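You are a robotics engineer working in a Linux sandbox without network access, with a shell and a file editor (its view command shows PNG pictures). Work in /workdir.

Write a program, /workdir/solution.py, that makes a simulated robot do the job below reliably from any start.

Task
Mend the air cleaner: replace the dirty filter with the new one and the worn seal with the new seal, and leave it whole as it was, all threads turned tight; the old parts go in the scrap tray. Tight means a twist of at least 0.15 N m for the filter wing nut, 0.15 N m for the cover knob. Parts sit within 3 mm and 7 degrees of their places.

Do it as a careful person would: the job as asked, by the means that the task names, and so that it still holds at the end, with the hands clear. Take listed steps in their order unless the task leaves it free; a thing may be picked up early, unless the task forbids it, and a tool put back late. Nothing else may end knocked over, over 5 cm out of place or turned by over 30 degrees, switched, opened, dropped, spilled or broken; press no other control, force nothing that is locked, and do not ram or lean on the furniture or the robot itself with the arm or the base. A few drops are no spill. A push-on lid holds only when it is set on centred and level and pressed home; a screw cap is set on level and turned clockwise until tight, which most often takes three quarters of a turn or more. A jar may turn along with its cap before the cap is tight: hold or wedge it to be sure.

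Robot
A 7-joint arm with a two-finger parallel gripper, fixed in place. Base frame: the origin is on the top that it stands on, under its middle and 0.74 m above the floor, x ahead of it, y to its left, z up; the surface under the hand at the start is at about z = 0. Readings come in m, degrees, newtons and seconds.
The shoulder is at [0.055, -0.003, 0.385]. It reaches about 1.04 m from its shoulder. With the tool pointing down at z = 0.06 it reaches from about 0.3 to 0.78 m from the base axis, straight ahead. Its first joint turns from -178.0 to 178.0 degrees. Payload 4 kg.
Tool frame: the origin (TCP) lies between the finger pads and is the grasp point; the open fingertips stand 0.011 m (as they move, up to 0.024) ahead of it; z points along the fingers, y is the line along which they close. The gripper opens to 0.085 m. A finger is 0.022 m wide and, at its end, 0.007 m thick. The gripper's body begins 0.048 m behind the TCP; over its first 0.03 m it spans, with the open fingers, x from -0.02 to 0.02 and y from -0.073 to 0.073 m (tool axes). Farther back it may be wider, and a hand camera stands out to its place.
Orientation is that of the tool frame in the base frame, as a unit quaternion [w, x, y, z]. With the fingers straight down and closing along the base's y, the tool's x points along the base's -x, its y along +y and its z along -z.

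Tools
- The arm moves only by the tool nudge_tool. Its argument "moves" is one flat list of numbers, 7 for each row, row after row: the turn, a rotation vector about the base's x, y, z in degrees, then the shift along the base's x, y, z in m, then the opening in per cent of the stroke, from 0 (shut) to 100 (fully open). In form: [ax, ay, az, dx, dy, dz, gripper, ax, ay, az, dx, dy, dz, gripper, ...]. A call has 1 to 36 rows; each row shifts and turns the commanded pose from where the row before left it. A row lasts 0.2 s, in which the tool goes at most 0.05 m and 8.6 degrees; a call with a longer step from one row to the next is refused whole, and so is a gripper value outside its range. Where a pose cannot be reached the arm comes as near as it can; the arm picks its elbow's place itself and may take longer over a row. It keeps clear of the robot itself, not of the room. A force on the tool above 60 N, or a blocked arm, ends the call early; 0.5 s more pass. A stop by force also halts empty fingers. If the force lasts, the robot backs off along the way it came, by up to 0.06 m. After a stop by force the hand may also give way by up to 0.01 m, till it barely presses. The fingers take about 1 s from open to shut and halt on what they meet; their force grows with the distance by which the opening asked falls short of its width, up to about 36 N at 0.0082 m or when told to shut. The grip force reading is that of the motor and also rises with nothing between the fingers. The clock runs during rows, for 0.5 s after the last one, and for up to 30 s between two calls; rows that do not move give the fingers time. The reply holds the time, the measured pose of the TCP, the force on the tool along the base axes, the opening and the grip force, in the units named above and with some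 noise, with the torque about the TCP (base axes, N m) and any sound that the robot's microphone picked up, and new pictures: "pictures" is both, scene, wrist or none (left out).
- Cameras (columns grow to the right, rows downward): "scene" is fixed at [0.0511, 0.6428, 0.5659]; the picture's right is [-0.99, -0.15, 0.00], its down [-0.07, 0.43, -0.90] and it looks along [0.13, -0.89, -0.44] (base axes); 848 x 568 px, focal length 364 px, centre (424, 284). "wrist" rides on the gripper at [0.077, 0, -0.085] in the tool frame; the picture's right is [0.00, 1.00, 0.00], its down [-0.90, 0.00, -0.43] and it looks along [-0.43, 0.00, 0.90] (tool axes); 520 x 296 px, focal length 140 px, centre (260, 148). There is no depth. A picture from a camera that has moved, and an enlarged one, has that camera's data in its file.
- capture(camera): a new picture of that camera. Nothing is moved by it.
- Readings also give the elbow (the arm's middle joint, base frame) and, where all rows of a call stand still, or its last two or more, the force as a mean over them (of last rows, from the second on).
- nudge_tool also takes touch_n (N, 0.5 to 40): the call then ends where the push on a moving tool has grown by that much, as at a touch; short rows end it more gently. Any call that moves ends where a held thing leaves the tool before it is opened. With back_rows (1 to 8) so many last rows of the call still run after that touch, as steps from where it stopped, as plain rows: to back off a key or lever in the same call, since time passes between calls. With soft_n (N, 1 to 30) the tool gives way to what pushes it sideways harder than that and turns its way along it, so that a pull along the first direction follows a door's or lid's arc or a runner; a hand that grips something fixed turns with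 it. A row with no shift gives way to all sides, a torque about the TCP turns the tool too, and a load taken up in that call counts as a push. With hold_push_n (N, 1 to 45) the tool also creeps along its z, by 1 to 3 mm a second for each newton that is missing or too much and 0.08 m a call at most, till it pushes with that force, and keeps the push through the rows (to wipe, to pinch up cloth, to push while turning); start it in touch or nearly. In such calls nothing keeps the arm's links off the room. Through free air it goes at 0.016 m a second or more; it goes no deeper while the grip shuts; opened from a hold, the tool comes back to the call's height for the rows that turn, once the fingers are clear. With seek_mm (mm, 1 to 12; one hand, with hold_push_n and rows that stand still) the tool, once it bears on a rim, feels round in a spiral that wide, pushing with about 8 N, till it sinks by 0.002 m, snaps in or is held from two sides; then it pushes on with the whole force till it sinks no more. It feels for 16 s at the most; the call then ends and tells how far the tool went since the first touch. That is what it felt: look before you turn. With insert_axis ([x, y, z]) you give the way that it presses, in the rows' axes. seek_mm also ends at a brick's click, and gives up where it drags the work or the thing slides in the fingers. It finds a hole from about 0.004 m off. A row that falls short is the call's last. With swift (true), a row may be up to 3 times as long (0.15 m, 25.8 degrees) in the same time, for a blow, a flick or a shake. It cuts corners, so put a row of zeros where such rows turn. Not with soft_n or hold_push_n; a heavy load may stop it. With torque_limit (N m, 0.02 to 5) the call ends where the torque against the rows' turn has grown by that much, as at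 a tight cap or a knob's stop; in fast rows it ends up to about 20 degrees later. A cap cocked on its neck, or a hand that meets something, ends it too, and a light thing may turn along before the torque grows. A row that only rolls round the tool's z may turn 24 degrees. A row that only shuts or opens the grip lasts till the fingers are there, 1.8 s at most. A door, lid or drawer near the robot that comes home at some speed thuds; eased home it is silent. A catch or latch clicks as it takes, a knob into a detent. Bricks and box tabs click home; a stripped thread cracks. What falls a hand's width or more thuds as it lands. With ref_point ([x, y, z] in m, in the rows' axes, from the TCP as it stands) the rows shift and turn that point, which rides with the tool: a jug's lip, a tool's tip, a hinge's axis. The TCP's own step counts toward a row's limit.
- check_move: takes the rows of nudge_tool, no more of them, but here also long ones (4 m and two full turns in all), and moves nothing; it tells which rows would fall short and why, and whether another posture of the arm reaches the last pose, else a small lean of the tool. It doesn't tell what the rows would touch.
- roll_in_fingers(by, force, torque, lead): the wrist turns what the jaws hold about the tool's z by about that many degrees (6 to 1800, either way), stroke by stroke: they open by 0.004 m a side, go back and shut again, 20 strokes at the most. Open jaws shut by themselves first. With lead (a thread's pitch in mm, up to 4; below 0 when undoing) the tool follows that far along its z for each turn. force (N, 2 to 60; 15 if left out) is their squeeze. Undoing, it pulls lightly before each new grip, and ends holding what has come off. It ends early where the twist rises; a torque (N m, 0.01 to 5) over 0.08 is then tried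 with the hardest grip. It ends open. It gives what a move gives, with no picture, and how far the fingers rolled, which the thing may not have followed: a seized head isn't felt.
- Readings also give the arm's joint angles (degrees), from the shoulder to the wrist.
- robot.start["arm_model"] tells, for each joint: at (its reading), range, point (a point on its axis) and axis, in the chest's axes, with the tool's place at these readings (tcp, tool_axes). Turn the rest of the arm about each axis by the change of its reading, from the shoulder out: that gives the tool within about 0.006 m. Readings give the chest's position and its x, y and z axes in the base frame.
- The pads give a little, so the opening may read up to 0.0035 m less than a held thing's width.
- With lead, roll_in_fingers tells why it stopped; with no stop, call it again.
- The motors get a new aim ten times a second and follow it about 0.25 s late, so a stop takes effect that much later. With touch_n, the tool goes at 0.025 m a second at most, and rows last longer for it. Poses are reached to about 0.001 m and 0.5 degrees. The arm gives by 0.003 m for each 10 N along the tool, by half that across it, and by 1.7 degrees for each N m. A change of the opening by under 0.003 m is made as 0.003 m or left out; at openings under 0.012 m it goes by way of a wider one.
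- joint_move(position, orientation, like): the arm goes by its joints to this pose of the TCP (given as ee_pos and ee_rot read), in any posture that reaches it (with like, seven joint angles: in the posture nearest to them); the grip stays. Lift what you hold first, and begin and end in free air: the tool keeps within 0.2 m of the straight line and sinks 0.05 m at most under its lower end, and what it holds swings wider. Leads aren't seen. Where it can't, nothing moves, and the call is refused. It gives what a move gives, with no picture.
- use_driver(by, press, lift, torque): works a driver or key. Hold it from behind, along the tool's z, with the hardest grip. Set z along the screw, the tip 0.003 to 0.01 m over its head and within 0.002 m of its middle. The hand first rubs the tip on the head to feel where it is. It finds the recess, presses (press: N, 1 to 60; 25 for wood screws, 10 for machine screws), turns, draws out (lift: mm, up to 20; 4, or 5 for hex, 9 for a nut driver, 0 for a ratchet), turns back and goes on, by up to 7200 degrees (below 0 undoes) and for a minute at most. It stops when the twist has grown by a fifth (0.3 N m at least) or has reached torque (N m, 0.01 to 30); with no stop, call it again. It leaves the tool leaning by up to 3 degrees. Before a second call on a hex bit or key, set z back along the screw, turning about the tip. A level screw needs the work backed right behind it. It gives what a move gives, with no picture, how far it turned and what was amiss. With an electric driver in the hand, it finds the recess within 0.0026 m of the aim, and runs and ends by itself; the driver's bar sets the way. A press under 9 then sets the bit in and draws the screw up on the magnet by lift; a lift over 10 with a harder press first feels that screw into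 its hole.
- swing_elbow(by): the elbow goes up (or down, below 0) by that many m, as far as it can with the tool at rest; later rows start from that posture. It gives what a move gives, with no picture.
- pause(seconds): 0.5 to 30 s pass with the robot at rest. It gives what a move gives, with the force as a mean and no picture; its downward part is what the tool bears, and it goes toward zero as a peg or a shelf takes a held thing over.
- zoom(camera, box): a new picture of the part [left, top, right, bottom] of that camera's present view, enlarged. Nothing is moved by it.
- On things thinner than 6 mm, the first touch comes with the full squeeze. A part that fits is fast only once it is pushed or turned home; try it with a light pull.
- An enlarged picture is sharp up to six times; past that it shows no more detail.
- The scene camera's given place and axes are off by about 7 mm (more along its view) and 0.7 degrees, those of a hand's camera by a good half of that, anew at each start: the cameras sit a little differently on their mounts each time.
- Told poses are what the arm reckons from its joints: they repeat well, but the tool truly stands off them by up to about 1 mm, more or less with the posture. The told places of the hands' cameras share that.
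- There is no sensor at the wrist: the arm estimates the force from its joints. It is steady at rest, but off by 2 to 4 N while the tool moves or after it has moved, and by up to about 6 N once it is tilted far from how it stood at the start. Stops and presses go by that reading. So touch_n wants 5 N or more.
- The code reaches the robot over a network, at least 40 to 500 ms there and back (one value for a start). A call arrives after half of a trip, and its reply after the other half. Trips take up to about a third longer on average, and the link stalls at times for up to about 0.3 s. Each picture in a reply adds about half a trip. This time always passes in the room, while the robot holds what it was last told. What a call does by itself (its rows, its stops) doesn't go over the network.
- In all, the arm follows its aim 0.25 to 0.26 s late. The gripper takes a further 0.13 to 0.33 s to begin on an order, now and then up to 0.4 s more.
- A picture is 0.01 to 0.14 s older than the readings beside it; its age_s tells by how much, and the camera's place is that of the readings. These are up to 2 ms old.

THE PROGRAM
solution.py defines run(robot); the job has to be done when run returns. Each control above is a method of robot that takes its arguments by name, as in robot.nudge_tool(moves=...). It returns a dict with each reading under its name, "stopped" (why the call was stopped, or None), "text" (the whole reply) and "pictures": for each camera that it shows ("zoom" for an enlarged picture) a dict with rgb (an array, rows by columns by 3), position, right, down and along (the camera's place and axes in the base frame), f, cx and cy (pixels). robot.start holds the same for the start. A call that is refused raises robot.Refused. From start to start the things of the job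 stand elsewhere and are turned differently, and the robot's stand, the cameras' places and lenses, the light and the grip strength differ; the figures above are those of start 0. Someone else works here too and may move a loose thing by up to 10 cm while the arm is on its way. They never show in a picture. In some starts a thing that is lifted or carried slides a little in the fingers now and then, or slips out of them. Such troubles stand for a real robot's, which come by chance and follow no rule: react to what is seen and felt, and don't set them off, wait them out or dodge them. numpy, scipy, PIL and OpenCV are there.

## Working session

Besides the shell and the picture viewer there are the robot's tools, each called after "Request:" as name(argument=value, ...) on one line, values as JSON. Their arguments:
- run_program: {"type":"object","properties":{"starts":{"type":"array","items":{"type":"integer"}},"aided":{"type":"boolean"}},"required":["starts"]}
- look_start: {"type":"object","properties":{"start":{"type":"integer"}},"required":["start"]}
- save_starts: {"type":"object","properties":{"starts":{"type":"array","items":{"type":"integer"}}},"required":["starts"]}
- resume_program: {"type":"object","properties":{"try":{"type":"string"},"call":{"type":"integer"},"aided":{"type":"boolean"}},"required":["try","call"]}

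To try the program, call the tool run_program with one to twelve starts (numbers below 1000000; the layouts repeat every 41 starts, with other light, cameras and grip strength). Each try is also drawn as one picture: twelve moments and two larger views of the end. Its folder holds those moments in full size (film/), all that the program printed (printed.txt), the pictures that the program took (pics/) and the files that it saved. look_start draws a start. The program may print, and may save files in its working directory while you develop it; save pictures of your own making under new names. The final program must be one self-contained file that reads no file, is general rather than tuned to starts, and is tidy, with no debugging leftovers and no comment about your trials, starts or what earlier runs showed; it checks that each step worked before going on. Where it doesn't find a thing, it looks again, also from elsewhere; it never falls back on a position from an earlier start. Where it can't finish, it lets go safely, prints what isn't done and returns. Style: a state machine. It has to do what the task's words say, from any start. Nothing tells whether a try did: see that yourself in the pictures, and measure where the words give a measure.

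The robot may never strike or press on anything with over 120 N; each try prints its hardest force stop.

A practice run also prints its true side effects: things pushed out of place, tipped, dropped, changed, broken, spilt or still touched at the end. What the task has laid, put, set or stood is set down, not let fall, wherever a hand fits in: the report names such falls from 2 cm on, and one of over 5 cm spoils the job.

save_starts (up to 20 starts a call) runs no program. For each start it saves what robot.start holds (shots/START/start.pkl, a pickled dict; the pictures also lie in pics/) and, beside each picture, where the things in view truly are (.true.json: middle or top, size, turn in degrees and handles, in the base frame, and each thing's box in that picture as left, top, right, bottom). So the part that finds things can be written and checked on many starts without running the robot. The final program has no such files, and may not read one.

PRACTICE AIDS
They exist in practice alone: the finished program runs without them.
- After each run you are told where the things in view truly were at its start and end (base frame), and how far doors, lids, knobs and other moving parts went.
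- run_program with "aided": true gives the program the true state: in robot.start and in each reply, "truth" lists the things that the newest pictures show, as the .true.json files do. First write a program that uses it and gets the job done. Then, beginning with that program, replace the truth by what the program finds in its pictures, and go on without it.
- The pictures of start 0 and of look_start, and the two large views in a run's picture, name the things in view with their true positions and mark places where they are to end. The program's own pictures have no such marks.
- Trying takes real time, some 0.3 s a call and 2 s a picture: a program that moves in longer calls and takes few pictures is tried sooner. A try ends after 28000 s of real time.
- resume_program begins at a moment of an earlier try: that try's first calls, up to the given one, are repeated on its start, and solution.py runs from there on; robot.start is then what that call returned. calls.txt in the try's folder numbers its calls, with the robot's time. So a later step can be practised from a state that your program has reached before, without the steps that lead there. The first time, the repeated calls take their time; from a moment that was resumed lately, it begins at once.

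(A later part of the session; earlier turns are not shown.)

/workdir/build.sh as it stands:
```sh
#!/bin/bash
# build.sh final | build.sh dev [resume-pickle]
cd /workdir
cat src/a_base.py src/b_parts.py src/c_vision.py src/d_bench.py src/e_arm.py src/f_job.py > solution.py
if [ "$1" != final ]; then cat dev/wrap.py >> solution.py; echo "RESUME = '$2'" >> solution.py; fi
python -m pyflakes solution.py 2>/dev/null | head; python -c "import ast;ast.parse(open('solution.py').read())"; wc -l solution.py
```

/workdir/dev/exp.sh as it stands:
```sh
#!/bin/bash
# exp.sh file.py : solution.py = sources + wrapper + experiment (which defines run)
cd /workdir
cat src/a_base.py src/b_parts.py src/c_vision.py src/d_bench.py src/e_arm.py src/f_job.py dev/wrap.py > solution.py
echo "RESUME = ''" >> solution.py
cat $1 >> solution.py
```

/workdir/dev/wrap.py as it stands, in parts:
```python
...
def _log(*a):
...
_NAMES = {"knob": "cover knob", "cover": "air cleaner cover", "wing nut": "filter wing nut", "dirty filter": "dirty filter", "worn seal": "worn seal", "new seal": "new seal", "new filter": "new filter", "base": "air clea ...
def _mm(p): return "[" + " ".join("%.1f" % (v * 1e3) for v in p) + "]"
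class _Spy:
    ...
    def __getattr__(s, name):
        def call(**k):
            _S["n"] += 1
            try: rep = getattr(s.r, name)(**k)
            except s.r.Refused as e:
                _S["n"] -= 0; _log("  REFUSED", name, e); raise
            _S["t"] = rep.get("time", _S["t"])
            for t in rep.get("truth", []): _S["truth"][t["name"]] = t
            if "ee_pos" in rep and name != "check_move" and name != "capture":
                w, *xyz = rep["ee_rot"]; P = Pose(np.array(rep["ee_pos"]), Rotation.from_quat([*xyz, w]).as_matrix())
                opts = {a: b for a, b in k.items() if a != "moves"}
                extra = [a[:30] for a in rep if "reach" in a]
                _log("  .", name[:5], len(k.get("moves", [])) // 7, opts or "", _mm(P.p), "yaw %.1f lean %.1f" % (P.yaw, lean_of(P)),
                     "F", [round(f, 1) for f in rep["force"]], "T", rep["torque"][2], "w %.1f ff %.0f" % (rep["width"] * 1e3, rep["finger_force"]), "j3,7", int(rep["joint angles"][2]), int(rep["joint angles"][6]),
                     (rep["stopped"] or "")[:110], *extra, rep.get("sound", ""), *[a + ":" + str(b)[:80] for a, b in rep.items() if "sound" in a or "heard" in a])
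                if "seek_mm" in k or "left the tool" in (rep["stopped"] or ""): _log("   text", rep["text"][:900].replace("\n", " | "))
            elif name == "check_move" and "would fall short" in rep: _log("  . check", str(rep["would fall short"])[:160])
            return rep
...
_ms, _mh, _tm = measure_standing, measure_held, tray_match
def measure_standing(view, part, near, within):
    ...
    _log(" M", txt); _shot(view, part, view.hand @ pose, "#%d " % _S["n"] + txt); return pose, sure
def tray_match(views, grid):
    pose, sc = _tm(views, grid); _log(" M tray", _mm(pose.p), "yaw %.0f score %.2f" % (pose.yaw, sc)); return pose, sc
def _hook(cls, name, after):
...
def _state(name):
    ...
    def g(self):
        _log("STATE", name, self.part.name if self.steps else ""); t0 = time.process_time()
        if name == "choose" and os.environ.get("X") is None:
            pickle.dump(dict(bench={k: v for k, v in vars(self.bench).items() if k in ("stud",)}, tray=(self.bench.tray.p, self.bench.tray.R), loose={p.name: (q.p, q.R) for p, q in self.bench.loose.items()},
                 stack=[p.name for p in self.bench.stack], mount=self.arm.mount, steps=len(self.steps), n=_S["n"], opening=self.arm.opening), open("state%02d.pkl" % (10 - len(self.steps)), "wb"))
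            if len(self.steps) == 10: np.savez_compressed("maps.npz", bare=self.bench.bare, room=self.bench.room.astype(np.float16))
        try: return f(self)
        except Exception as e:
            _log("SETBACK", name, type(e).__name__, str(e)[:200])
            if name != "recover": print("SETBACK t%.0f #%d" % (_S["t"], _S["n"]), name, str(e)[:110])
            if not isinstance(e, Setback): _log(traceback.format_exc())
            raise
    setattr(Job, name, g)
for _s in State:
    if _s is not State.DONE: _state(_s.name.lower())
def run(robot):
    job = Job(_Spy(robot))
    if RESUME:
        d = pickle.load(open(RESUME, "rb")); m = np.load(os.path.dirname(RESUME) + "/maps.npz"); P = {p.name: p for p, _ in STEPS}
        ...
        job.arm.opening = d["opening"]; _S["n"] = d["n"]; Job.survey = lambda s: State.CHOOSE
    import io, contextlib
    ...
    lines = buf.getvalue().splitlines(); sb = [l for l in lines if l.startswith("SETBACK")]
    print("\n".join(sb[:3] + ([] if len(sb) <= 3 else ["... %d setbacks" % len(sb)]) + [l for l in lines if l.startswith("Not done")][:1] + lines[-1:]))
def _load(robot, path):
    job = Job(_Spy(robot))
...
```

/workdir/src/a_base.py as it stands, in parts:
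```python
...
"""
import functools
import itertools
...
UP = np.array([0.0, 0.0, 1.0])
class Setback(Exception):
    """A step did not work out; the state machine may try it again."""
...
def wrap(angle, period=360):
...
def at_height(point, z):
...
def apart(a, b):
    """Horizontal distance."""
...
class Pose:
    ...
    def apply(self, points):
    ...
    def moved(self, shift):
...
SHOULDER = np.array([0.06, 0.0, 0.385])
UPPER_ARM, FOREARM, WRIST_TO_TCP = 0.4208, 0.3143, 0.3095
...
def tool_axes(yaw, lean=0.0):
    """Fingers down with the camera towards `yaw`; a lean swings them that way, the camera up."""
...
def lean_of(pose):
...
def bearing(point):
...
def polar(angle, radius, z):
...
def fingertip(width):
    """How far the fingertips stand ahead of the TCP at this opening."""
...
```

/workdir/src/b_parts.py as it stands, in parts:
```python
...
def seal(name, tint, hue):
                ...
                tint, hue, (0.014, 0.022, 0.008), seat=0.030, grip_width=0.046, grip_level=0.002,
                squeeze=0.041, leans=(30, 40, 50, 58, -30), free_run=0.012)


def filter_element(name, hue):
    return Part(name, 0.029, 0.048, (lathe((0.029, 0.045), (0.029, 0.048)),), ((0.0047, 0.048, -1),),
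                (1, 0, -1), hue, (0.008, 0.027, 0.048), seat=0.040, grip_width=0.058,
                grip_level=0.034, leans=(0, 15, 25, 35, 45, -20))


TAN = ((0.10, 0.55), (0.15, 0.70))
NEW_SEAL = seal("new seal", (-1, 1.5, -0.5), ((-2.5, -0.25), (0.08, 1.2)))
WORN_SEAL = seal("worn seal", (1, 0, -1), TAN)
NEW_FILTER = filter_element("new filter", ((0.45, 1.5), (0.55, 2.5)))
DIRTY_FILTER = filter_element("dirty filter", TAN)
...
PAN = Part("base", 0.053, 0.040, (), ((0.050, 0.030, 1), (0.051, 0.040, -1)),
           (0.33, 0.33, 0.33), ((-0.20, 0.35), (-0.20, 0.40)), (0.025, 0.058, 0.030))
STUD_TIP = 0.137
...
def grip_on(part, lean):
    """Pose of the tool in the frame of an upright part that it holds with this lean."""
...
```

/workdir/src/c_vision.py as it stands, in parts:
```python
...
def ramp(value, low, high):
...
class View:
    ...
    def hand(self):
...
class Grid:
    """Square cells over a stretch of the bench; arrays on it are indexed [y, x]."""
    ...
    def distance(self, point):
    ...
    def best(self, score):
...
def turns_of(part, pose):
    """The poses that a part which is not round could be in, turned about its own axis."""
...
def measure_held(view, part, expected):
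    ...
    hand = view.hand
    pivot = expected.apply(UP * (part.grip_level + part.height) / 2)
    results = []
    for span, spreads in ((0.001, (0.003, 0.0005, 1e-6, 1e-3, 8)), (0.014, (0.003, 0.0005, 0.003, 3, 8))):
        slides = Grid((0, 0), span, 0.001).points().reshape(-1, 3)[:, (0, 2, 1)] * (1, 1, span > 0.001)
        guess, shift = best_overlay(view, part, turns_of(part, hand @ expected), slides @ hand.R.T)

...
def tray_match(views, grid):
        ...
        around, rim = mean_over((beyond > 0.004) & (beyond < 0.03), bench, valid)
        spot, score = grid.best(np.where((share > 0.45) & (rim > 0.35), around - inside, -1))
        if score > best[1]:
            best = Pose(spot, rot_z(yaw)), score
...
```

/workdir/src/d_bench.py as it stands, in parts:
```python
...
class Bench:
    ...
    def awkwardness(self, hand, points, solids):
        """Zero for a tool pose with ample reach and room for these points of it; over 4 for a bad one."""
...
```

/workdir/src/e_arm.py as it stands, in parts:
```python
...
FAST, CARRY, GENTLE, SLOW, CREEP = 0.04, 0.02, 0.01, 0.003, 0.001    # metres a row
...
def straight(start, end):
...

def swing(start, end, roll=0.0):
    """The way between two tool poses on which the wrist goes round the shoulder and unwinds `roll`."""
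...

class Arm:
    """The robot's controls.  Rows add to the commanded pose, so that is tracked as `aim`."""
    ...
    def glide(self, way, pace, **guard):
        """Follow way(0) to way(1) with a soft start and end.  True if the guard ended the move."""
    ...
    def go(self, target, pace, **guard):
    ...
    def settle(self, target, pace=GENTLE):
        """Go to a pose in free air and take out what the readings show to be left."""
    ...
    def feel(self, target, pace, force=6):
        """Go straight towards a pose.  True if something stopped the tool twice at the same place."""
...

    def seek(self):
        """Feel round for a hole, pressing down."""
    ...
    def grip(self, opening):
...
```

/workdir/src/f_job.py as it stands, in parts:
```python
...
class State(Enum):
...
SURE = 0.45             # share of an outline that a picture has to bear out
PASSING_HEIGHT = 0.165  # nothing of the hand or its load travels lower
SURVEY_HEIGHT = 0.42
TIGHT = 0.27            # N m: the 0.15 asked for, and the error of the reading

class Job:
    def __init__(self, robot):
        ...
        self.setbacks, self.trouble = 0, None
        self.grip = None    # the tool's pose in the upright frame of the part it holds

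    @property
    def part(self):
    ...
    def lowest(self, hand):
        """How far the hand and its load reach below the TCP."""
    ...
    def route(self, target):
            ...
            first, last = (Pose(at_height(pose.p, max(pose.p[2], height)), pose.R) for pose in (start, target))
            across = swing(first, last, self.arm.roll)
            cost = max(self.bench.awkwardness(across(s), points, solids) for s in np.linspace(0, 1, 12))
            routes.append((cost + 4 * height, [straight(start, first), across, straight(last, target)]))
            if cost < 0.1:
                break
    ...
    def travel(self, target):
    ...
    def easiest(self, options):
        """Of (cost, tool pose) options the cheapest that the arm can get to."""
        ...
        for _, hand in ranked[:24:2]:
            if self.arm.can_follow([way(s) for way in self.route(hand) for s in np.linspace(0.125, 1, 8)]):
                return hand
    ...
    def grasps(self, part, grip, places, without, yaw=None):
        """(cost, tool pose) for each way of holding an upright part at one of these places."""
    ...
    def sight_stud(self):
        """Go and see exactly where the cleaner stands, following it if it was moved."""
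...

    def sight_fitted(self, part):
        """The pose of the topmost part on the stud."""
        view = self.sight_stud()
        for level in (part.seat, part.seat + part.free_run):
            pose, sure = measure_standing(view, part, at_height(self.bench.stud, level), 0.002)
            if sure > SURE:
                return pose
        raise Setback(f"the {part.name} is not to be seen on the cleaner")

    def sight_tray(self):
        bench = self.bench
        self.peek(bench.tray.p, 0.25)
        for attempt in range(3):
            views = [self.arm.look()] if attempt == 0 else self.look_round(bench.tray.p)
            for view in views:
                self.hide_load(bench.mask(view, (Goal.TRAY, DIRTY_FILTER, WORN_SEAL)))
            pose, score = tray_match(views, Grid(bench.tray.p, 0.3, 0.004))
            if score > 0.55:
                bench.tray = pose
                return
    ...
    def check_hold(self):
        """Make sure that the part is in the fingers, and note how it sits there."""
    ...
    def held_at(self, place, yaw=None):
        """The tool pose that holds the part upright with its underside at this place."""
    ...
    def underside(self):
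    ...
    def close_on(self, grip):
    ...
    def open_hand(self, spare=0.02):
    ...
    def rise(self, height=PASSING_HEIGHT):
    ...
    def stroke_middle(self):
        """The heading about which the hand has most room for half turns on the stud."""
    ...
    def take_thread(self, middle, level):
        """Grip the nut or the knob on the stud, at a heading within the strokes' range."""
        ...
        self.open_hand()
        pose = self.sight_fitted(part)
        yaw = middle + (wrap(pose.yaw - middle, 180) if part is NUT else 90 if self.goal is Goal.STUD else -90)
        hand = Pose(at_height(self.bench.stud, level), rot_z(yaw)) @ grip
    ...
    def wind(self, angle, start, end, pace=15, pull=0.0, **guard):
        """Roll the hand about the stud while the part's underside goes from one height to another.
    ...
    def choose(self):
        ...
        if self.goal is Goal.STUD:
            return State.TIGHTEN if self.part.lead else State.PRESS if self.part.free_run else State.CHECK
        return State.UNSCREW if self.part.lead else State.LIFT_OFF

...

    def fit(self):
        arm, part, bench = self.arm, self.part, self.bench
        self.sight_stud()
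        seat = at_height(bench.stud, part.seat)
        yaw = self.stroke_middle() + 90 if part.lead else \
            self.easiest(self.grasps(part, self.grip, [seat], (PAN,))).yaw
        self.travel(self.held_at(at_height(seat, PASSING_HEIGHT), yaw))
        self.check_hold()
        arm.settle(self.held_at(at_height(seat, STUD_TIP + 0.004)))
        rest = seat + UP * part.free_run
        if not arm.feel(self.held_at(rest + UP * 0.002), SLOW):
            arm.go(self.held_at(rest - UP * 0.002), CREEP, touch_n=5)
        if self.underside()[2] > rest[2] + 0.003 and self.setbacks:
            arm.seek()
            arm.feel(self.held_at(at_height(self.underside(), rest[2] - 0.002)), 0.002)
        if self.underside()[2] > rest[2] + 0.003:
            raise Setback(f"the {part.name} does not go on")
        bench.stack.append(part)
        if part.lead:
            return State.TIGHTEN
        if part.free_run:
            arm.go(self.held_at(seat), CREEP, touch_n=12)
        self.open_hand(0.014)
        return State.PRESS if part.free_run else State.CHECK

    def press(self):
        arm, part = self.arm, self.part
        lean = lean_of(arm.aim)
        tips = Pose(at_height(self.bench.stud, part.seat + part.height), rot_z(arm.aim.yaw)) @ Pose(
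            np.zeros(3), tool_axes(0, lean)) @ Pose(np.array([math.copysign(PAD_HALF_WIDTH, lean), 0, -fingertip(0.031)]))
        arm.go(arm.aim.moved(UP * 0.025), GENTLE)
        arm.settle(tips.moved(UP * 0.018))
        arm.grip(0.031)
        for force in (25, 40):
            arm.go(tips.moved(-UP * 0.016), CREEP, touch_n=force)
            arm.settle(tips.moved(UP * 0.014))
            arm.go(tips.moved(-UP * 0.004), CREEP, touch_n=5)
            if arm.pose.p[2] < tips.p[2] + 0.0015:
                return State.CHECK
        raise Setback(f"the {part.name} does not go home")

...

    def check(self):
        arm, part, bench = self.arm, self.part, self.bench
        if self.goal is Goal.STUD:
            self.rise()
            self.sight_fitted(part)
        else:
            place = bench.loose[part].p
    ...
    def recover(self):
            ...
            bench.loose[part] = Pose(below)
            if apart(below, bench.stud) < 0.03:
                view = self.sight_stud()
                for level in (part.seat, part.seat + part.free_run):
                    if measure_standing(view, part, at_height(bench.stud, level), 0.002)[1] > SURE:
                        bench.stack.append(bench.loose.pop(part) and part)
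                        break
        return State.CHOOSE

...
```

Request:
resume_program(try="025_start20", call=293, aided=true)

```text
start 20: the program ran to its end; ended at 700 s after 69 calls; force stops 0; side effects: none; picture: runs/031_start20/film.png
truly, at the start (base frame, m): air cleaner base middle [0.402, -0.295, 0.069], turned -92.0 degrees; new seal middle [0.774, -0.412, 0.005], turned 120.0 degrees; new filter middle [0.87, -0.32, 0.024], turned -113.0 degrees; air cleaner cover middle [0.402, -0.295, 0.079], turned -92.0 degrees; cover knob middle [0.402, -0.295, 0.139], turned -92.0 degrees; scrap tray top [0.325, -0.014, 0.004], turned -45.0 degrees
truly, at the end (base frame, m): air cleaner base middle [0.401, -0.295, 0.069], turned -92.0 degrees; new seal middle [0.402, -0.296, 0.035], turned 124.0 degrees; new filter middle [0.401, -0.296, 0.064], turned -101.0 degrees; air cleaner cover middle [0.61, -0.181, 0.049], turned -69.0 degrees; filter wing nut middle [0.421, -0.49, 0.009], turned -16.0 degrees; cover knob middle [0.481, -0.12, 0.012], turned 26.0 degrees; dirty filter middle [0.358, -0.045, 0.028], turned -60.0 degrees; worn seal middle [0.312, -0.001, 0.009], turned -94.0 degrees; scrap tray top [0.325, -0.014, 0.004], turned -45.0 degrees; scrap tray middle [0.325, -0.014, 0.015], turned -45.0 degrees
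    start ('seal', [0.402, -0.297, 0.151], 0) ('filter', [0.87, -0.32, 0.024], 0) w 0.0432 [-1.8, -0.3, -0.8]
    open ('seal', [0.401, -0.296, 0.05], 3) ('filter', [0.87, -0.32, 0.024], 0) w 0.0601 [-1.7, -1.2, -1.0]
True [ 0.4011 -0.296   0.0554]
    down ('seal', [0.401, -0.296, 0.048], 2) ('filter', [0.401, -0.296, 0.078], 2) w 0.0581 [-1.9, 1.0, -3.3]
    open ('seal', [0.401, -0.296, 0.048], 1) ('filter', [0.401, -0.296, 0.077], 1) w 0.0729 [-1.9, 1.1, -2.9]
    13 [-0.2 -0.  13.5] ('seal', [0.401, -0.296, 0.048], 1) ('filter', [0.401, -0.296, 0.077], 1) w 0.0195 [-1.1, 1.4, 0.3]
    10 [-0.1 -0.1 12.1] ('seal', [0.401, -0.296, 0.048], 1) ('filter', [0.401, -0.296, 0.076], 1) w 0.0195 [-2.0, 1.6, 4.8]
    7 [-0.1  0.3 10.5] ('seal', [0.402, -0.296, 0.046], 1) ('filter', [0.401, -0.296, 0.075], 1) w 0.0195 [-2.1, 1.9, 8.5]
    4 [-0.1  0.4  8.4] ('seal', [0.402, -0.296, 0.044], 1) ('filter', [0.401, -0.296, 0.073], 1) w 0.0195 [-2.2, 1.7, 10.2]
    0 [0.1 0.8 4.7] ('seal', [0.402, -0.296, 0.04], 1) ('filter', [0.401, -0.296, 0.069], 1) w 0.0195 [-2.6, 1.2, 9.6]
    -3 [0.3 0.4 1.5] ('seal', [0.402, -0.296, 0.037], 1) ('filter', [0.401, -0.296, 0.066], 1) w 0.0195 [-3.1, 2.2, 10.8]
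    -6 [ 0.3  0.6 -0.3] ('seal', [0.402, -0.296, 0.035], 1) ('filter', [0.401, -0.296, 0.064], 1) w 0.0195 [-3.4, 2.5, 12.2]
    up ('seal', [0.402, -0.296, 0.035], 0) ('filter', [0.401, -0.296, 0.064], 0) w 0.0195 [-1.0, 0.1, -0.9]
```

```bash
cd /workdir; cp -r src dev/src_v1; python - <<'E'
import re
def sub(path, old, new, count=1):
    s=open(path).read()
    assert old in s, (path, old[:60])
    open(path,'w').write(s.replace(old,new,count))
B='src/b_parts.py'; C='src/c_vision.py'; D='src/d_bench.py'; E_='src/e_arm.py'; F='src/f_job.py'
sub(B,'free_run=0.012)','free_run=0.015)')
sub(B,'''                (1, 0, -1), hue, (0.008, 0.027, 0.048), seat=0.040, grip_width=0.058,
                grip_level=0.034, leans=(0, 15, 25, 35, 45, -20))''','''                (1, 0, -1.2), hue, (0.008, 0.027, 0.048), seat=0.040, grip_width=0.058,
                grip_level=0.034, leans=(0, 15, 25, 35, 45, -20), free_run=free_run)''')
sub(B,'def filter_element(name, hue):','def filter_element(name, hue, free_run=0.0):')
sub(B,'((0.45, 1.5), (0.55, 2.5)))','((0.45, 1.5), (0.55, 2.5)), free_run=NEW_SEAL.free_run)')
sub(B,'seal("worn seal", (1, 0, -1), TAN)','seal("worn seal", (1, 0, -1.3), TAN)')

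# oval seal in the grip
sub(C,'''    pivot = expected.apply(UP * (part.grip_level + part.height) / 2)
''','''    pivot = expected.apply(UP * (part.grip_level + part.height) / 2)
    squash = Pose(np.zeros(3), np.diag([1, min(1, view.width / part.grip_width) if part is NEW_SEAL else 1, 1]))
''')
sub(C,'turns_of(part, hand @ expected), slides @ hand.R.T)','turns_of(part, hand @ squash @ expected), slides @ hand.R.T)')
sub(C,'''def tray_match(views, grid):
    """Best (pose, score) for the tray: a patch of its size that is not bench, with bench around it."""''','''def tray_match(views, grid, last=None):
    """Best (pose, score) for the tray: a patch of its size that is not bench, with bench around it."""''')
sub(C,'''        spot, score = grid.best(np.where((share > 0.45) & (rim > 0.35), around - inside, -1))
''','''        moved = 0 if last is None else ramp(grid.distance(last), 0.015, 0.03)
        spot, score = grid.best(np.where((share > 0.45) & (rim > 0.35), around - inside - 0.15 * moved, -1))
''')

s=open(E_).read()
i,j=s.index('def swing('),s.index('class Arm:')
s=s[:i]+'''def swings(start, end, roll):
    """Ways between two tool poses on which the wrist goes round the shoulder and unwinds `roll`.

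    The hand changes its heading only while it hangs straight down, which keeps the wrist from flipping.
    """
    def coordinates(pose, roll):
        wrist = pose.p - WRIST_TO_TCP * pose.R[:, 2]
        angle = bearing(wrist)
        return np.array([angle, apart(wrist, SHOULDER), pose.p[2],
                         roll + wrap(pose.yaw - angle - roll), lean_of(pose)])

    def way(first, last, s):
        angle, radius, z, turn, lean = first + s * (last - first)
        axes = tool_axes(angle + turn, lean)
        return Pose(at_height(polar(angle, radius, 0) + WRIST_TO_TCP * axes[:, 2], z), axes)

    first, last = coordinates(start, roll), coordinates(end, 0)
    knots = [first, last]
    if abs(first[3] - last[3]) > 10:
        knots[1:1] = [np.r_[(2 * near + far)[:3] / 3, near[3], 0]
                      for near, far in ((first, last), (last, first)) if abs(near[4]) > 10]
    return [functools.partial(way, *pair) for pair in zip(knots, knots[1:])]


'''+s[j:]
open(E_,'w').write(s)
sub(F,'''            across = swing(first, last, self.arm.roll)
            cost = max(self.bench.awkwardness(across(s), points, solids) for s in np.linspace(0, 1, 12))
            routes.append((cost + 4 * height, [straight(start, first), across, straight(last, target)]))
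''','''            across = swings(first, last, self.arm.roll)
            cost = max(self.bench.awkwardness(way(s), points, solids)
                       for way in across for s in np.linspace(0, 1, 12 // len(across) + 1))
            routes.append((cost + 4 * height, [straight(start, first), *across, straight(last, target)]))
''')
sub(F,'for s in np.linspace(0.125, 1, 8)]):','for s in np.linspace(1 / 7, 1, 7)]):')
sub(F,'Grid(bench.tray.p, 0.3, 0.004))','Grid(bench.tray.p, 0.25, 0.004), bench.tray.p)')
sub(F,"            if score > 0.55:\n                bench.tray = pose","            if score > 0.55 and apart(pose.p, bench.tray.p) < 0.12:\n                bench.tray = pose")
sub('dev/wrap.py','''def tray_match(views, grid):
    pose, sc = _tm(views, grid);''','''def tray_match(views, grid, last=None):
    pose, sc = _tm(views, grid, last);''')
sub('dev/wrap.py','"j3,7", int(rep["joint angles"][2]), int(rep["joint angles"][6]),','"j3567", *[int(rep["joint angles"][k]) for k in (2, 4, 5, 6)],')
E
cat > dev/x_flip.py <<'E'
def run(robot):
    arm = Arm(_Spy(robot)); arm.opening = 0.041
    print(arm.reading["joint angles"]); print(arm.reading["text"][-600:])
    P = Pose(polar(-20, 0.45, 0.40), tool_axes(-20))
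    for w in swings(arm.aim, P, 0): arm.glide(w, FAST)
    q = arm.reading["joint angles"]; print(q)
    x, y, z, w = Rotation.from_matrix(P.R).as_quat()
    r = robot.joint_move(position=P.p.tolist(), orientation=[w, x, y, z], like=[-20, 10, 0, 90, 0, 70, 0])
    print(r["text"][:700])
E
dev/exp.sh dev/x_flip.py; grep -E " 694\.[0-9] s" runs/025_start11/calls.txt
```

```text
295 694.2 s swing_elbow
296 694.7 s zoom
```

Request:
resume_program(try="025_start11", call=295, aided=true)

```text
start 11: the program crashed; ended at 698 s after 3 calls; force stops 0; side effects: ac seal is still touched; picture: runs/032_start11/film.png
truly, at the start (base frame, m): air cleaner base middle [0.595, -0.208, 0.069], turned -41.0 degrees; new seal middle [0.799, -0.355, 0.005], turned -29.0 degrees; new filter middle [0.483, -0.373, 0.024], turned 40.0 degrees; air cleaner cover middle [0.595, -0.208, 0.079], turned -41.0 degrees; cover knob middle [0.595, -0.208, 0.139], turned -41.0 degrees; scrap tray top [0.396, -0.085, 0.004], turned -45.0 degrees
truly, at the end (base frame, m): air cleaner base middle [0.595, -0.207, 0.069], turned -41.0 degrees; new seal middle [0.475, -0.151, 0.378], turned -5.0 degrees; new filter middle [0.483, -0.373, 0.024], turned 40.0 degrees; air cleaner cover middle [0.461, 0.131, 0.049], turned -5.0 degrees; filter wing nut middle [0.362, -0.401, 0.009], turned -76.0 degrees; cover knob middle [0.392, -0.291, 0.012], turned 30.0 degrees; dirty filter middle [0.367, -0.054, 0.028], turned -27.0 degrees; worn seal middle [0.435, -0.121, 0.009], turned -83.0 degrees; scrap tray top [0.396, -0.085, 0.004], turned -45.0 degrees; scrap tray middle [0.396, -0.085, 0.015], turned -45.0 degrees; air cleaner leaflet middle [0.764, -0.056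, 0.133], turned -57.0 degrees
[-33.9, 40.7, -20.5, 89.5, -163.7, -52.8, 166.6]
time: 694.2
ee_pos: [0.5336, -0.1846, 0.2075]
ee_rot: [-0.002, 0.983, -0.186, 0.0]
force: [-0.2, -0.7, 1.2]
torque: [0.1, -0.04, -0.05]
width: 0.0432
finger_force: 3.7
joint angles: [-33.9, 40.7, -20.5, 89.5, -163.7, -52.8, 166.6]
elbow: [0.2831, -0.157, 0.7049]
out of reach, approached as far as the arm can: row 1
chest position: [-0.0002, -0.0001, 0.3849]
chest axes: [[1.0, 0.0, 0.0], [0.0, 1.0, 0.0], [0.0, 0.0, 1.0]]
[-57.1, 32.1, -63.0, 82.1, -151.3, -82.9, 154.4]
Traceback (most recent call last):
  File "solution.py", line 1593, in run
    r = robot.joint_move(position=P.p.tolist(), orientation=[w, x, y, z], like=[-20, 10, 0, 90, 0, 70, 0])
Refused: it found no way there; nothing moved
```

```bash
cd /workdir; cat > dev/x_flip.py <<'E'
def run(robot):
    arm = Arm(_Spy(robot)); arm.opening = 0.041
    P = Pose(polar(-20, 0.45, 0.42), tool_axes(-20)); arm.go(Pose(at_height(arm.aim.p, 0.42), arm.aim.R), FAST)
    Q = Pose(polar(-20, 0.62, 0.42), tool_axes(-20, 50))
    for w in swings(arm.aim, Q, 0): arm.glide(w, FAST)
    q = arm.reading["joint angles"]; print(q, arm.reading["time"])
    x, y, z, w = Rotation.from_matrix(Q.R).as_quat()
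    r = robot.joint_move(position=Q.p.tolist(), orientation=[w, x, y, z], like=[-20, q[1], 0, q[3], 0, 5, 0])
    print(r["text"][:500]); arm.reading = r; arm.aim = arm.pose
    for w in swings(arm.aim, P, 0): arm.glide(w, FAST)
    print(arm.reading["joint angles"], arm.pose.p - P.p)
E
dev/exp.sh dev/x_flip.py
```

```text
(no output)
```

Request:
resume_program(try="025_start11", call=295, aided=true)

```text
start 11: the program crashed; ended at 701 s after 4 calls; force stops 0; side effects: ac seal is still touched; picture: runs/033_start11/film.png
truly, at the start (base frame, m): air cleaner base middle [0.595, -0.208, 0.069], turned -41.0 degrees; new seal middle [0.799, -0.355, 0.005], turned -29.0 degrees; new filter middle [0.483, -0.373, 0.024], turned 40.0 degrees; air cleaner cover middle [0.595, -0.208, 0.079], turned -41.0 degrees; cover knob middle [0.595, -0.208, 0.139], turned -41.0 degrees; scrap tray top [0.396, -0.085, 0.004], turned -45.0 degrees
truly, at the end (base frame, m): air cleaner base middle [0.595, -0.207, 0.069], turned -41.0 degrees; new seal middle [0.654, -0.215, 0.401], turned -7.0 degrees; new filter middle [0.483, -0.373, 0.024], turned 40.0 degrees; air cleaner cover middle [0.461, 0.131, 0.049], turned -5.0 degrees; filter wing nut middle [0.362, -0.401, 0.009], turned -76.0 degrees; cover knob middle [0.392, -0.291, 0.012], turned 30.0 degrees; dirty filter middle [0.367, -0.054, 0.028], turned -27.0 degrees; worn seal middle [0.435, -0.121, 0.009], turned -83.0 degrees; air cleaner leaflet middle [0.764, -0.056, 0.133], turned -57.0 degrees
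[-55.2, 23.3, -48.1, 105.0, -107.9, -20.1, 115.9] 700.2
Traceback (most recent call last):
  File "solution.py", line 1593, in run
    r = robot.joint_move(position=Q.p.tolist(), orientation=[w, x, y, z], like=[-20, q[1], 0, q[3], 0, 5, 0])
Refused: it found no way there; nothing moved
```

```bash
cd /workdir; cat > dev/x_flip.py <<'E'
def run(robot):
    arm = Arm(_Spy(robot)); arm.opening = 0.041
    P = Pose(polar(-20, 0.45, 0.42), tool_axes(-20)); arm.go(Pose(at_height(arm.aim.p, 0.42), arm.aim.R), FAST)
    Q = Pose(polar(-20, 0.62, 0.42), tool_axes(-20, 50))
    for w in swings(arm.aim, Q, 0): arm.glide(w, FAST)
    def jm(T, **k):
        x, y, z, w = Rotation.from_matrix(T.R).as_quat()
        try:
            r = robot.joint_move(position=T.p.round(4).tolist(), orientation=[w, x, y, z], **k)
            print("OK", k, r["joint angles"], r["time"]); arm.reading = r; arm.aim = arm.pose; return True
        except robot.Refused as e: print("no", k, e)
    arm.reading = robot.swing_elbow(by=0.3); q = arm.reading["joint angles"]; print(q, arm.reading["time"])
    jm(Q, like=[-20, q[1], 0, q[3], 0, 5, 0]) or jm(Q, like=[20, q[1], 0, q[3], 0, 5, 0]) or jm(P, like=[-20, 10, 0, 90, 0, 70, 0]) or jm(P) or jm(Q.moved(UP * 0.05))
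E
dev/exp.sh dev/x_flip.py
```

```text
(no output)
```

Request:
resume_program(try="025_start11", call=295, aided=true)

```text
start 11: the program ran to its end; ended at 709 s after 8 calls; force stops 0; side effects: ac seal on the floor; picture: runs/034_start11/film.png
truly, at the start (base frame, m): air cleaner base middle [0.595, -0.208, 0.069], turned -41.0 degrees; new seal middle [0.799, -0.355, 0.005], turned -29.0 degrees; new filter middle [0.483, -0.373, 0.024], turned 40.0 degrees; air cleaner cover middle [0.595, -0.208, 0.079], turned -41.0 degrees; cover knob middle [0.595, -0.208, 0.139], turned -41.0 degrees; scrap tray top [0.396, -0.085, 0.004], turned -45.0 degrees
truly, at the end (base frame, m): air cleaner base middle [0.595, -0.207, 0.069], turned -41.0 degrees; new seal middle [0.303, -0.436, 0.023], turned 176.0 degrees; new filter middle [0.483, -0.373, 0.024], turned 40.0 degrees; air cleaner cover middle [0.461, 0.131, 0.049], turned -5.0 degrees; filter wing nut middle [0.36, -0.401, 0.009], turned -89.0 degrees; cover knob middle [0.392, -0.291, 0.012], turned 30.0 degrees; dirty filter middle [0.367, -0.054, 0.028], turned -27.0 degrees; worn seal middle [0.435, -0.121, 0.009], turned -83.0 degrees; scrap tray top [0.396, -0.085, 0.004], turned -45.0 degrees; scrap tray middle [0.396, -0.085, 0.015], turned -45.0 degrees; air cleaner leaflet middle [0.764, -0.056, 0.133], turned -57.0 degrees
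[-48.8, 20.7, -38.3, 105.6, -113.5, -15.5, 119.4] 702.0
no {'like': [-20, 20.7, 0, 105.6, 0, 5, 0]} it found no way there; nothing moved
no {'like': [20, 20.7, 0, 105.6, 0, 5, 0]} it found no way there; nothing moved
no {'like': [-20, 10, 0, 90, 0, 70, 0]} it found no way there; nothing moved
OK {} [-60.8, 50.1, -96.3, 79.2, -128.2, -101.2, 134.9] 708.8
```

```bash
cd /workdir; python - <<'E'
def sub(path, old, new, count=1):
    s=open(path).read()
    assert old in s, (path, old[:60])
    open(path,'w').write(s.replace(old,new,count))
def swap(path, a, b, new):
    s=open(path).read(); i=s.index(a); j=s.index(b,i)
    open(path,'w').write(s[:i]+new+s[j:])
F='src/f_job.py'; E_='src/e_arm.py'
sub(F,'''        self.grip = None    # the tool's pose in the upright frame of the part it holds
''','''        self.grip = None    # the tool's pose in the upright frame of the part it holds
        self.wound = 0.0    # how far the part being tightened has been turned
''')
swap(F,'    def fit(self):','    def check(self):','''    def fit(self):
        arm, part, bench = self.arm, self.part, self.bench
        self.sight_stud()
        seat = at_height(bench.stud, part.seat)
        yaw = self.stroke_middle() + 90 if part.lead else \\
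            self.easiest(self.grasps(part, self.grip, [seat], (PAN,))).yaw
        self.travel(self.held_at(at_height(seat, PASSING_HEIGHT), yaw))
        self.check_hold()
        arm.settle(self.held_at(at_height(seat, STUD_TIP + 0.004)))
        rest = seat + UP * part.free_run
        if not arm.feel(self.held_at(rest + UP * 0.003), SLOW) and part is not NEW_SEAL:
            arm.go(self.held_at(rest - UP * 0.003), CREEP, touch_n=5)
        if self.underside()[2] > rest[2] + 0.003 and self.setbacks and part is not NEW_SEAL:
            arm.seek()
            arm.feel(self.held_at(at_height(self.underside(), rest[2] - 0.002)), 0.002)
        if self.underside()[2] > rest[2] + (0.008 if part is NEW_SEAL else 0.003):
            raise Setback(f"the {part.name} does not go on")
        bench.stack.append(part)
        self.wound = 0.0
        if part.lead:
            return State.TIGHTEN
        self.open_hand(0.014)
        return State.CHECK if part is NEW_SEAL else State.PRESS

    def press(self):
        """Push the filter or the cover home with the fingertips; the filter takes the seal with it, level."""
        arm, part, stud = self.arm, self.part, self.bench.stud
        place = Pose(at_height(stud, part.seat + part.height + fingertip(PRESS_OPENING)), tool_axes(0))
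        self.rise()
        tips = Pose(place.p, tool_axes(self.stroke_middle()))
        self.travel(Pose(at_height(stud, PASSING_HEIGHT + self.lowest(tips)), tips.R))
        arm.grip(PRESS_OPENING)
        arm.settle(tips.moved(UP * (part.free_run + 0.005)))
        for depth in (0.003, 0.007, 0.011, 0.014)[:4 if part.free_run else 1]:
            arm.go(tips.moved(-UP * depth), CREEP)
            height = arm.pose.p[2] - tips.p[2]
            if height < 0.001:
                break
        arm.let_up(0.02 + depth)
        if abs(height) > 0.0015:
            raise Setback(f"the {part.name} does not go home")
        return State.CHECK

    def tighten(self):
        arm, part, middle = self.arm, self.part, self.stroke_middle()
        if self.grip is None:
            self.take_thread(middle, part.seat + part.free_run / 2)
        level, thread = self.underside()[2] - 0.001, 360 * part.free_run / part.lead
        for _ in range(24):
            before = wrap(arm.aim.yaw - middle)
            end = max(part.seat, level - part.lead * (before + 90) / 360)
            pace = 15 if 0 < self.wound < thread - 360 else 7.5
            tight = (self.wind(-before - 90, level, end, pace, torque_limit=TIGHT)
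                     and self.wind(-30, self.underside()[2], self.underside()[2], 2, torque_limit=TIGHT + 0.05))
            after, loaded = wrap(arm.aim.yaw - middle), arm.twist
            level, self.wound = max(part.seat, level - part.lead * (before - after) / 360), self.wound + before - after
            self.open_hand()
            if tight or abs(loaded - arm.twist) > TIGHT + 0.05:
                if self.wound < thread / 2:
                    raise Setback(f"the {part.name} binds before it is down")
                return State.CHECK
            self.wind(180 if after < -75 else 0, level, level)
            self.close_on(grip_on(part, 0))
        raise Setback(f"the {part.name} does not get tight")

''')
sub(F,"TIGHT = 0.27            # N m: the 0.15 asked for, and the error of the reading","TIGHT = 0.3             # N m: the 0.15 asked for, and the error of the reading\nPRESS_OPENING = 0.02")
sub(F,'''        place = Pose(at_height(stud, part.seat + part.height + fingertip(PRESS_OPENING)), tool_axes(0))
        self.rise()
        tips = Pose(place.p, tool_axes(self.stroke_middle()))
''','''        self.rise()
        tips = Pose(at_height(stud, part.seat + part.height + fingertip(PRESS_OPENING)), tool_axes(self.stroke_middle()))
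''')
sub(F,"State.PRESS if self.part.free_run else State.CHECK\n        return State.UNSCREW","State.CHECK if self.part is NEW_SEAL else State.PRESS\n        return State.UNSCREW")
sub(E_,'''    def seek(self):''','''    def let_up(self, height):
        """End a push with the fingertips, which the robot may report as a thing leaving the tool."""
        target = self.aim.moved(UP * height)
        with contextlib.suppress(Setback):
            self.go(target, SLOW)
        self.go(target, SLOW)

    def seek(self):''')
sub('src/a_base.py','import functools','import contextlib\nimport functools')
swap(F,'    def sight_fitted(self, part):','    def sight_tray(self):','''    def sight_fitted(self, part):
        """The pose of the topmost part on the stud, or None if it is not there."""
        view = self.sight_stud()
        levels = part.seat + np.arange(0, (NEW_SEAL.free_run if part is WORN_SEAL else part.free_run) + 0.002, 0.003)
        pose, sure = max((measure_standing(view, part, at_height(self.bench.stud, level), 0.002) for level in levels),
                         key=lambda found: found[1])
        return pose if sure > SURE else None

    def find_fitted(self):
        pose = self.sight_fitted(self.part)
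        if pose is None:
            raise Setback(f"the {self.part.name} is not to be seen on the cleaner")
        return pose

''')
s=open(F).read()
s=s.replace("pose = self.sight_fitted(part)\n        yaw","pose = self.find_fitted()\n        yaw").replace("            self.sight_fitted(part)\n            seat = at_height(bench.stud, part.seat)","            level = self.find_fitted().p[2]\n            seat = at_height(bench.stud, level if self.setbacks else part.seat)").replace("            self.rise()\n            self.sight_fitted(part)","            self.rise()\n            self.find_fitted()")
open(F,'w').write(s)
sub(F,'''            if apart(below, bench.stud) < 0.03:
                view = self.sight_stud()
                for level in (part.seat, part.seat + part.free_run):
                    if measure_standing(view, part, at_height(bench.stud, level), 0.002)[1] > SURE:
                        bench.stack.append(bench.loose.pop(part) and part)
                        break
''','''            if apart(below, bench.stud) < 0.03 and self.sight_fitted(part):
                del bench.loose[part]
                bench.stack.append(part)
''')
# dev: truth of the part after every setback
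sub('dev/wrap.py','''            if not isinstance(e, Setback): _log(traceback.format_exc())
''','''            if not isinstance(e, Setback): _log(traceback.format_exc())
            if _S["truth"] and self.steps and name != "recover":
                self.arm.robot.capture(camera="scene"); self.arm.robot.capture(camera="wrist"); t = _S["truth"].get(_NAMES[self.part.name], {})
                _log("   truth", t.get("centre"), t.get("tilt"), t.get("foot_top_z"), "stud", _mm(self.bench.stud))
''')
sub('dev/wrap.py','''open("state%02d.pkl" % (10 - len(self.steps)), "wb"))''','''open("state_%d.pkl" % _S["n"], "wb"))''')
sub('dev/wrap.py','''"..." ''' if False else '''    print("\\n".join(sb[:3] +''','''    print("\\n".join([l[8:] for l in sb[:3]] +''')
E
./build.sh dev
```

```text
1604 solution.py
```

Request:
run_program(starts=[2,5,7,11,15,20,4,10], aided=true)

```text
start 2: the program ran to its end; ended at 597 s after 345 calls; force stops 0; side effects: none; picture: runs/035_start2/film.png
truly, at the start (base frame, m): air cleaner base middle [0.502, -0.225, 0.069], turned -67.0 degrees; new seal middle [0.677, -0.317, 0.005], turned -108.0 degrees; new filter middle [0.561, -0.43, 0.024], turned -93.0 degrees; air cleaner cover middle [0.502, -0.225, 0.079], turned -67.0 degrees; cover knob middle [0.502, -0.225, 0.139], turned -67.0 degrees; scrap tray top [0.361, -0.05, 0.004], turned -45.0 degrees
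truly, at the end (base frame, m): air cleaner base middle [0.501, -0.226, 0.069], turned -68.0 degrees; new seal middle [0.633, -0.361, 0.005], turned -108.0 degrees; new filter middle [0.561, -0.43, 0.024], turned -93.0 degrees; air cleaner cover middle [0.481, 0.12, 0.049], turned -22.0 degrees; filter wing nut middle [0.41, -0.4, 0.009], turned -71.0 degrees; cover knob middle [0.331, -0.311, 0.012], turned -2.0 degrees; dirty filter middle [0.396, -0.083, 0.028], turned -55.0 degrees; worn seal middle [0.344, -0.033, 0.009], turned -124.0 degrees; scrap tray top [0.361, -0.05, 0.004], turned -45.0 degrees; scrap tray middle [0.361, -0.05, 0.015], turned -45.0 degrees; air cleaner leaflet middle [0.773, -0.054, 0.133], turned -33.0 degrees
t578 #309 check the new seal is not to be seen on the cleaner
t582 #316 check the new seal is not to be seen on the cleaner
t584 #322 check the new seal is not to be seen on the cleaner
... 6 setbacks
Not done: the new seal is not fitted.
Stopped by: the new seal is not to be seen on the cleaner

start 5: the program ran to its end; ended at 1257 s after 592 calls; force stops 0; side effects: none; picture: runs/035_start5/film.png
truly, at the start (base frame, m): air cleaner base middle [0.544, -0.29, 0.069], turned -39.0 degrees; new seal middle [0.444, -0.429, 0.005], turned -160.0 degrees; new filter middle [0.585, -0.565, 0.024], turned 162.0 degrees; air cleaner cover middle [0.544, -0.29, 0.079], turned -39.0 degrees; cover knob middle [0.544, -0.29, 0.139], turned -39.0 degrees; scrap tray top [0.361, -0.12, 0.004], turned -45.0 degrees; air cleaner leaflet middle [0.718, -0.111, 0.133], turned -65.0 degrees; scrap tray middle [0.361, -0.12, 0.015], turned -45.0 degrees
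truly, at the end (base frame, m): air cleaner base middle [0.544, -0.289, 0.069], turned -68.0 degrees; air cleaner cover middle [0.544, -0.29, 0.079], turned -38.0 degrees; cover knob middle [0.544, -0.289, 0.139], turned 101.0 degrees; dirty filter middle [0.391, -0.153, 0.028], turned -19.0 degrees; worn seal middle [0.344, -0.105, 0.009], turned -19.0 degrees; scrap tray top [0.361, -0.12, 0.004], turned -45.0 degrees; air cleaner leaflet middle [0.718, -0.111, 0.133], turned -65.0 degrees; scrap tray middle [0.361, -0.12, 0.015], turned -45.0 degrees
t927 #426 check the wing nut is not to be seen on the cleaner
t932 #433 tighten the wing nut is not to be seen on the cleaner
t966 #454 check the wing nut is not to be seen on the cleaner
The air cleaner is mended.

start 7: the program ran to its end; ended at 1072 s after 542 calls; force stops 0; side effects: none; picture: runs/035_start7/film.png
truly, at the start (base frame, m): air cleaner base middle [0.382, -0.326, 0.069], turned 30.0 degrees; new seal middle [0.744, -0.432, 0.005], turned -164.0 degrees; new filter middle [0.664, -0.375, 0.024], turned -146.0 degrees; air cleaner cover middle [0.382, -0.326, 0.079], turned 30.0 degrees; cover knob middle [0.382, -0.326, 0.139], turned 30.0 degrees; scrap tray top [0.396, -0.085, 0.004], turned -45.0 degrees; scrap tray middle [0.396, -0.085, 0.015], turned -45.0 degrees
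truly, at the end (base frame, m): air cleaner base middle [0.382, -0.324, 0.069], turned 30.0 degrees; air cleaner cover middle [0.382, -0.323, 0.079], turned 30.0 degrees; cover knob middle [0.382, -0.324, 0.139], turned -179.0 degrees; dirty filter middle [0.365, -0.052, 0.028], turned 66.0 degrees; worn seal middle [0.413, -0.1, 0.009], turned -165.0 degrees; scrap tray top [0.396, -0.085, 0.004], turned -45.0 degrees; scrap tray middle [0.396, -0.085, 0.015], turned -45.0 degrees
The air cleaner is mended.

start 11: the program ran to its end; ended at 1194 s after 533 calls; force stops 0; side effects: none; picture: runs/035_start11/film.png
truly, at the start (base frame, m): air cleaner base middle [0.595, -0.208, 0.069], turned -41.0 degrees; new seal middle [0.799, -0.355, 0.005], turned -29.0 degrees; new filter middle [0.483, -0.373, 0.024], turned 40.0 degrees; air cleaner cover middle [0.595, -0.208, 0.079], turned -41.0 degrees; cover knob middle [0.595, -0.208, 0.139], turned -41.0 degrees; scrap tray top [0.396, -0.085, 0.004], turned -45.0 degrees
truly, at the end (base frame, m): air cleaner base middle [0.596, -0.208, 0.069], turned -42.0 degrees; air cleaner cover middle [0.597, -0.209, 0.079], turned -41.0 degrees; filter wing nut middle [0.596, -0.208, 0.096], turned 30.0 degrees; cover knob middle [0.604, -0.501, 0.013], turned -22.0 degrees; dirty filter middle [0.363, -0.052, 0.028], turned -27.0 degrees; worn seal middle [0.414, -0.103, 0.009], turned -21.0 degrees; scrap tray top [0.396, -0.085, 0.004], turned -45.0 degrees; air cleaner leaflet middle [0.764, -0.056, 0.133], turned -57.0 degrees; scrap tray middle [0.396, -0.085, 0.015], turned -45.0 degrees
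t828 #362 fit the wing nut does not go on
t1149 #494 tighten the fingers missed the knob
t1163 #504 tighten the knob is not to be seen on the cleaner
... 7 setbacks
Not done: the knob is not fitted.
Stopped by: the knob is not to be seen on the cleaner

start 15: the program ran to its end; ended at 957 s after 501 calls; force stops 0; side effects: none; picture: runs/035_start15/film.png
truly, at the start (base frame, m): air cleaner base middle [0.461, 0.2, 0.069], turned -7.0 degrees; new seal middle [0.737, 0.039, 0.005], turned 6.0 degrees; new filter middle [0.705, 0.166, 0.024], turned -125.0 degrees; air cleaner cover middle [0.461, 0.2, 0.079], turned -7.0 degrees; cover knob middle [0.461, 0.2, 0.139], turned -7.0 degrees; scrap tray top [0.19, 0.22, 0.004], turned 0.0 degrees; air cleaner leaflet middle [0.382, 0.487, 0.133], turned -18.0 degrees; scrap tray middle [0.19, 0.22, 0.015], turned 0.0 degrees
truly, at the end (base frame, m): air cleaner base middle [0.462, 0.2, 0.069], turned -7.0 degrees; new filter middle [0.462, 0.199, 0.064], turned -112.0 degrees; air cleaner cover middle [0.388, -0.009, 0.049], turned -35.0 degrees; filter wing nut middle [0.462, 0.2, 0.096], turned -65.0 degrees; cover knob middle [0.612, 0.08, 0.012], turned 67.0 degrees; dirty filter middle [0.235, 0.221, 0.028], turned -42.0 degrees; worn seal middle [0.168, 0.222, 0.009], turned 122.0 degrees; scrap tray top [0.19, 0.22, 0.004], turned 0.0 degrees; scrap tray middle [0.19, 0.22, 0.015], turned 0.0 degrees; air cleaner leaflet middle [0.382, 0.487, 0.133], turned -18.0 degrees
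t582 #291 pick_up stopped in row 1: the held thing left the tool; the commanded pose is now the measured one
t903 #451 check the wing nut is not to be seen on the cleaner
t917 #463 tighten the fingers missed the wing nut
... 7 setbacks
Not done: the wing nut is not fitted.
Stopped by: the wing nut is not to be seen on the cleaner

start 20: the program ran to its end; ended at 1124 s after 532 calls; force stops 0; side effects: none; picture: runs/035_start20/film.png
truly, at the start (base frame, m): air cleaner base middle [0.402, -0.295, 0.069], turned -92.0 degrees; new seal middle [0.774, -0.412, 0.005], turned 120.0 degrees; new filter middle [0.87, -0.32, 0.024], turned -113.0 degrees; air cleaner cover middle [0.402, -0.295, 0.079], turned -92.0 degrees; cover knob middle [0.402, -0.295, 0.139], turned -92.0 degrees; scrap tray top [0.325, -0.014, 0.004], turned -45.0 degrees
truly, at the end (base frame, m): air cleaner base middle [0.4, -0.295, 0.069], turned -92.0 degrees; air cleaner cover middle [0.401, -0.296, 0.079], turned -92.0 degrees; cover knob middle [0.4, -0.295, 0.139], turned 45.0 degrees; dirty filter middle [0.356, -0.043, 0.028], turned -60.0 degrees; worn seal middle [0.311, 0.0, 0.009], turned -95.0 degrees; scrap tray top [0.325, -0.014, 0.004], turned -45.0 degrees; scrap tray middle [0.325, -0.014, 0.015], turned -45.0 degrees
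The air cleaner is mended.

start 4: the program ran to its end; ended at 1116 s after 569 calls; force stops 0; side effects: none; picture: runs/035_start4/film.png
truly, at the start (base frame, m): air cleaner base middle [0.444, -0.382, 0.069], turned -59.0 degrees; new seal middle [0.772, -0.266, 0.005], turned -94.0 degrees; new filter middle [0.681, -0.307, 0.024], turned -34.0 degrees; air cleaner cover middle [0.444, -0.382, 0.079], turned -59.0 degrees; cover knob middle [0.444, -0.382, 0.139], turned -59.0 degrees; scrap tray top [0.396, -0.085, 0.004], turned -45.0 degrees
truly, at the end (base frame, m): air cleaner base middle [0.445, -0.383, 0.069], turned -59.0 degrees; air cleaner cover middle [0.445, -0.384, 0.079], turned -10.0 degrees; cover knob middle [0.445, -0.383, 0.139], turned 92.0 degrees; dirty filter middle [0.365, -0.052, 0.028], turned -24.0 degrees; worn seal middle [0.414, -0.107, 0.009], turned -61.0 degrees; scrap tray top [0.396, -0.085, 0.004], turned -45.0 degrees; scrap tray middle [0.396, -0.085, 0.015], turned -45.0 degrees
t259 #130 set_down stopped in row 6: the held thing left the tool; the commanded pose is now the measured one
The air cleaner is mended.

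start 10: the program ran to its end; ended at 1261 s after 579 calls; force stops 0; side effects: none; picture: runs/035_start10/film.png
truly, at the start (base frame, m): air cleaner base middle [0.562, -0.238, 0.069], turned -8.0 degrees; new seal middle [0.65, -0.402, 0.005], turned 178.0 degrees; new filter middle [0.603, -0.53, 0.024], turned 92.0 degrees; air cleaner cover middle [0.562, -0.238, 0.079], turned -8.0 degrees; cover knob middle [0.562, -0.238, 0.139], turned -8.0 degrees; scrap tray top [0.325, -0.085, 0.004], turned -45.0 degrees; air cleaner leaflet middle [0.69, -0.014, 0.133], turned -42.0 degrees; scrap tray middle [0.325, -0.085, 0.015], turned -45.0 degrees
truly, at the end (base frame, m): air cleaner base middle [0.559, -0.237, 0.069], turned -8.0 degrees; air cleaner cover middle [0.559, -0.236, 0.079], turned -76.0 degrees; cover knob middle [0.559, -0.237, 0.14], turned -40.0 degrees; dirty filter middle [0.356, -0.116, 0.028], turned -22.0 degrees; worn seal middle [0.289, -0.05, 0.009], turned 138.0 degrees; scrap tray top [0.325, -0.085, 0.004], turned -45.0 degrees; air cleaner leaflet middle [0.69, -0.014, 0.133], turned -42.0 degrees; scrap tray middle [0.325, -0.085, 0.015], turned -45.0 degrees
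t280 #124 set_down stopped in row 23: the held thing left the tool; the commanded pose is now the measured one
t762 #361 press the new filter does not go home
t1006 #463 pick_up the fingers missed the cover
The air cleaner is mended.
```

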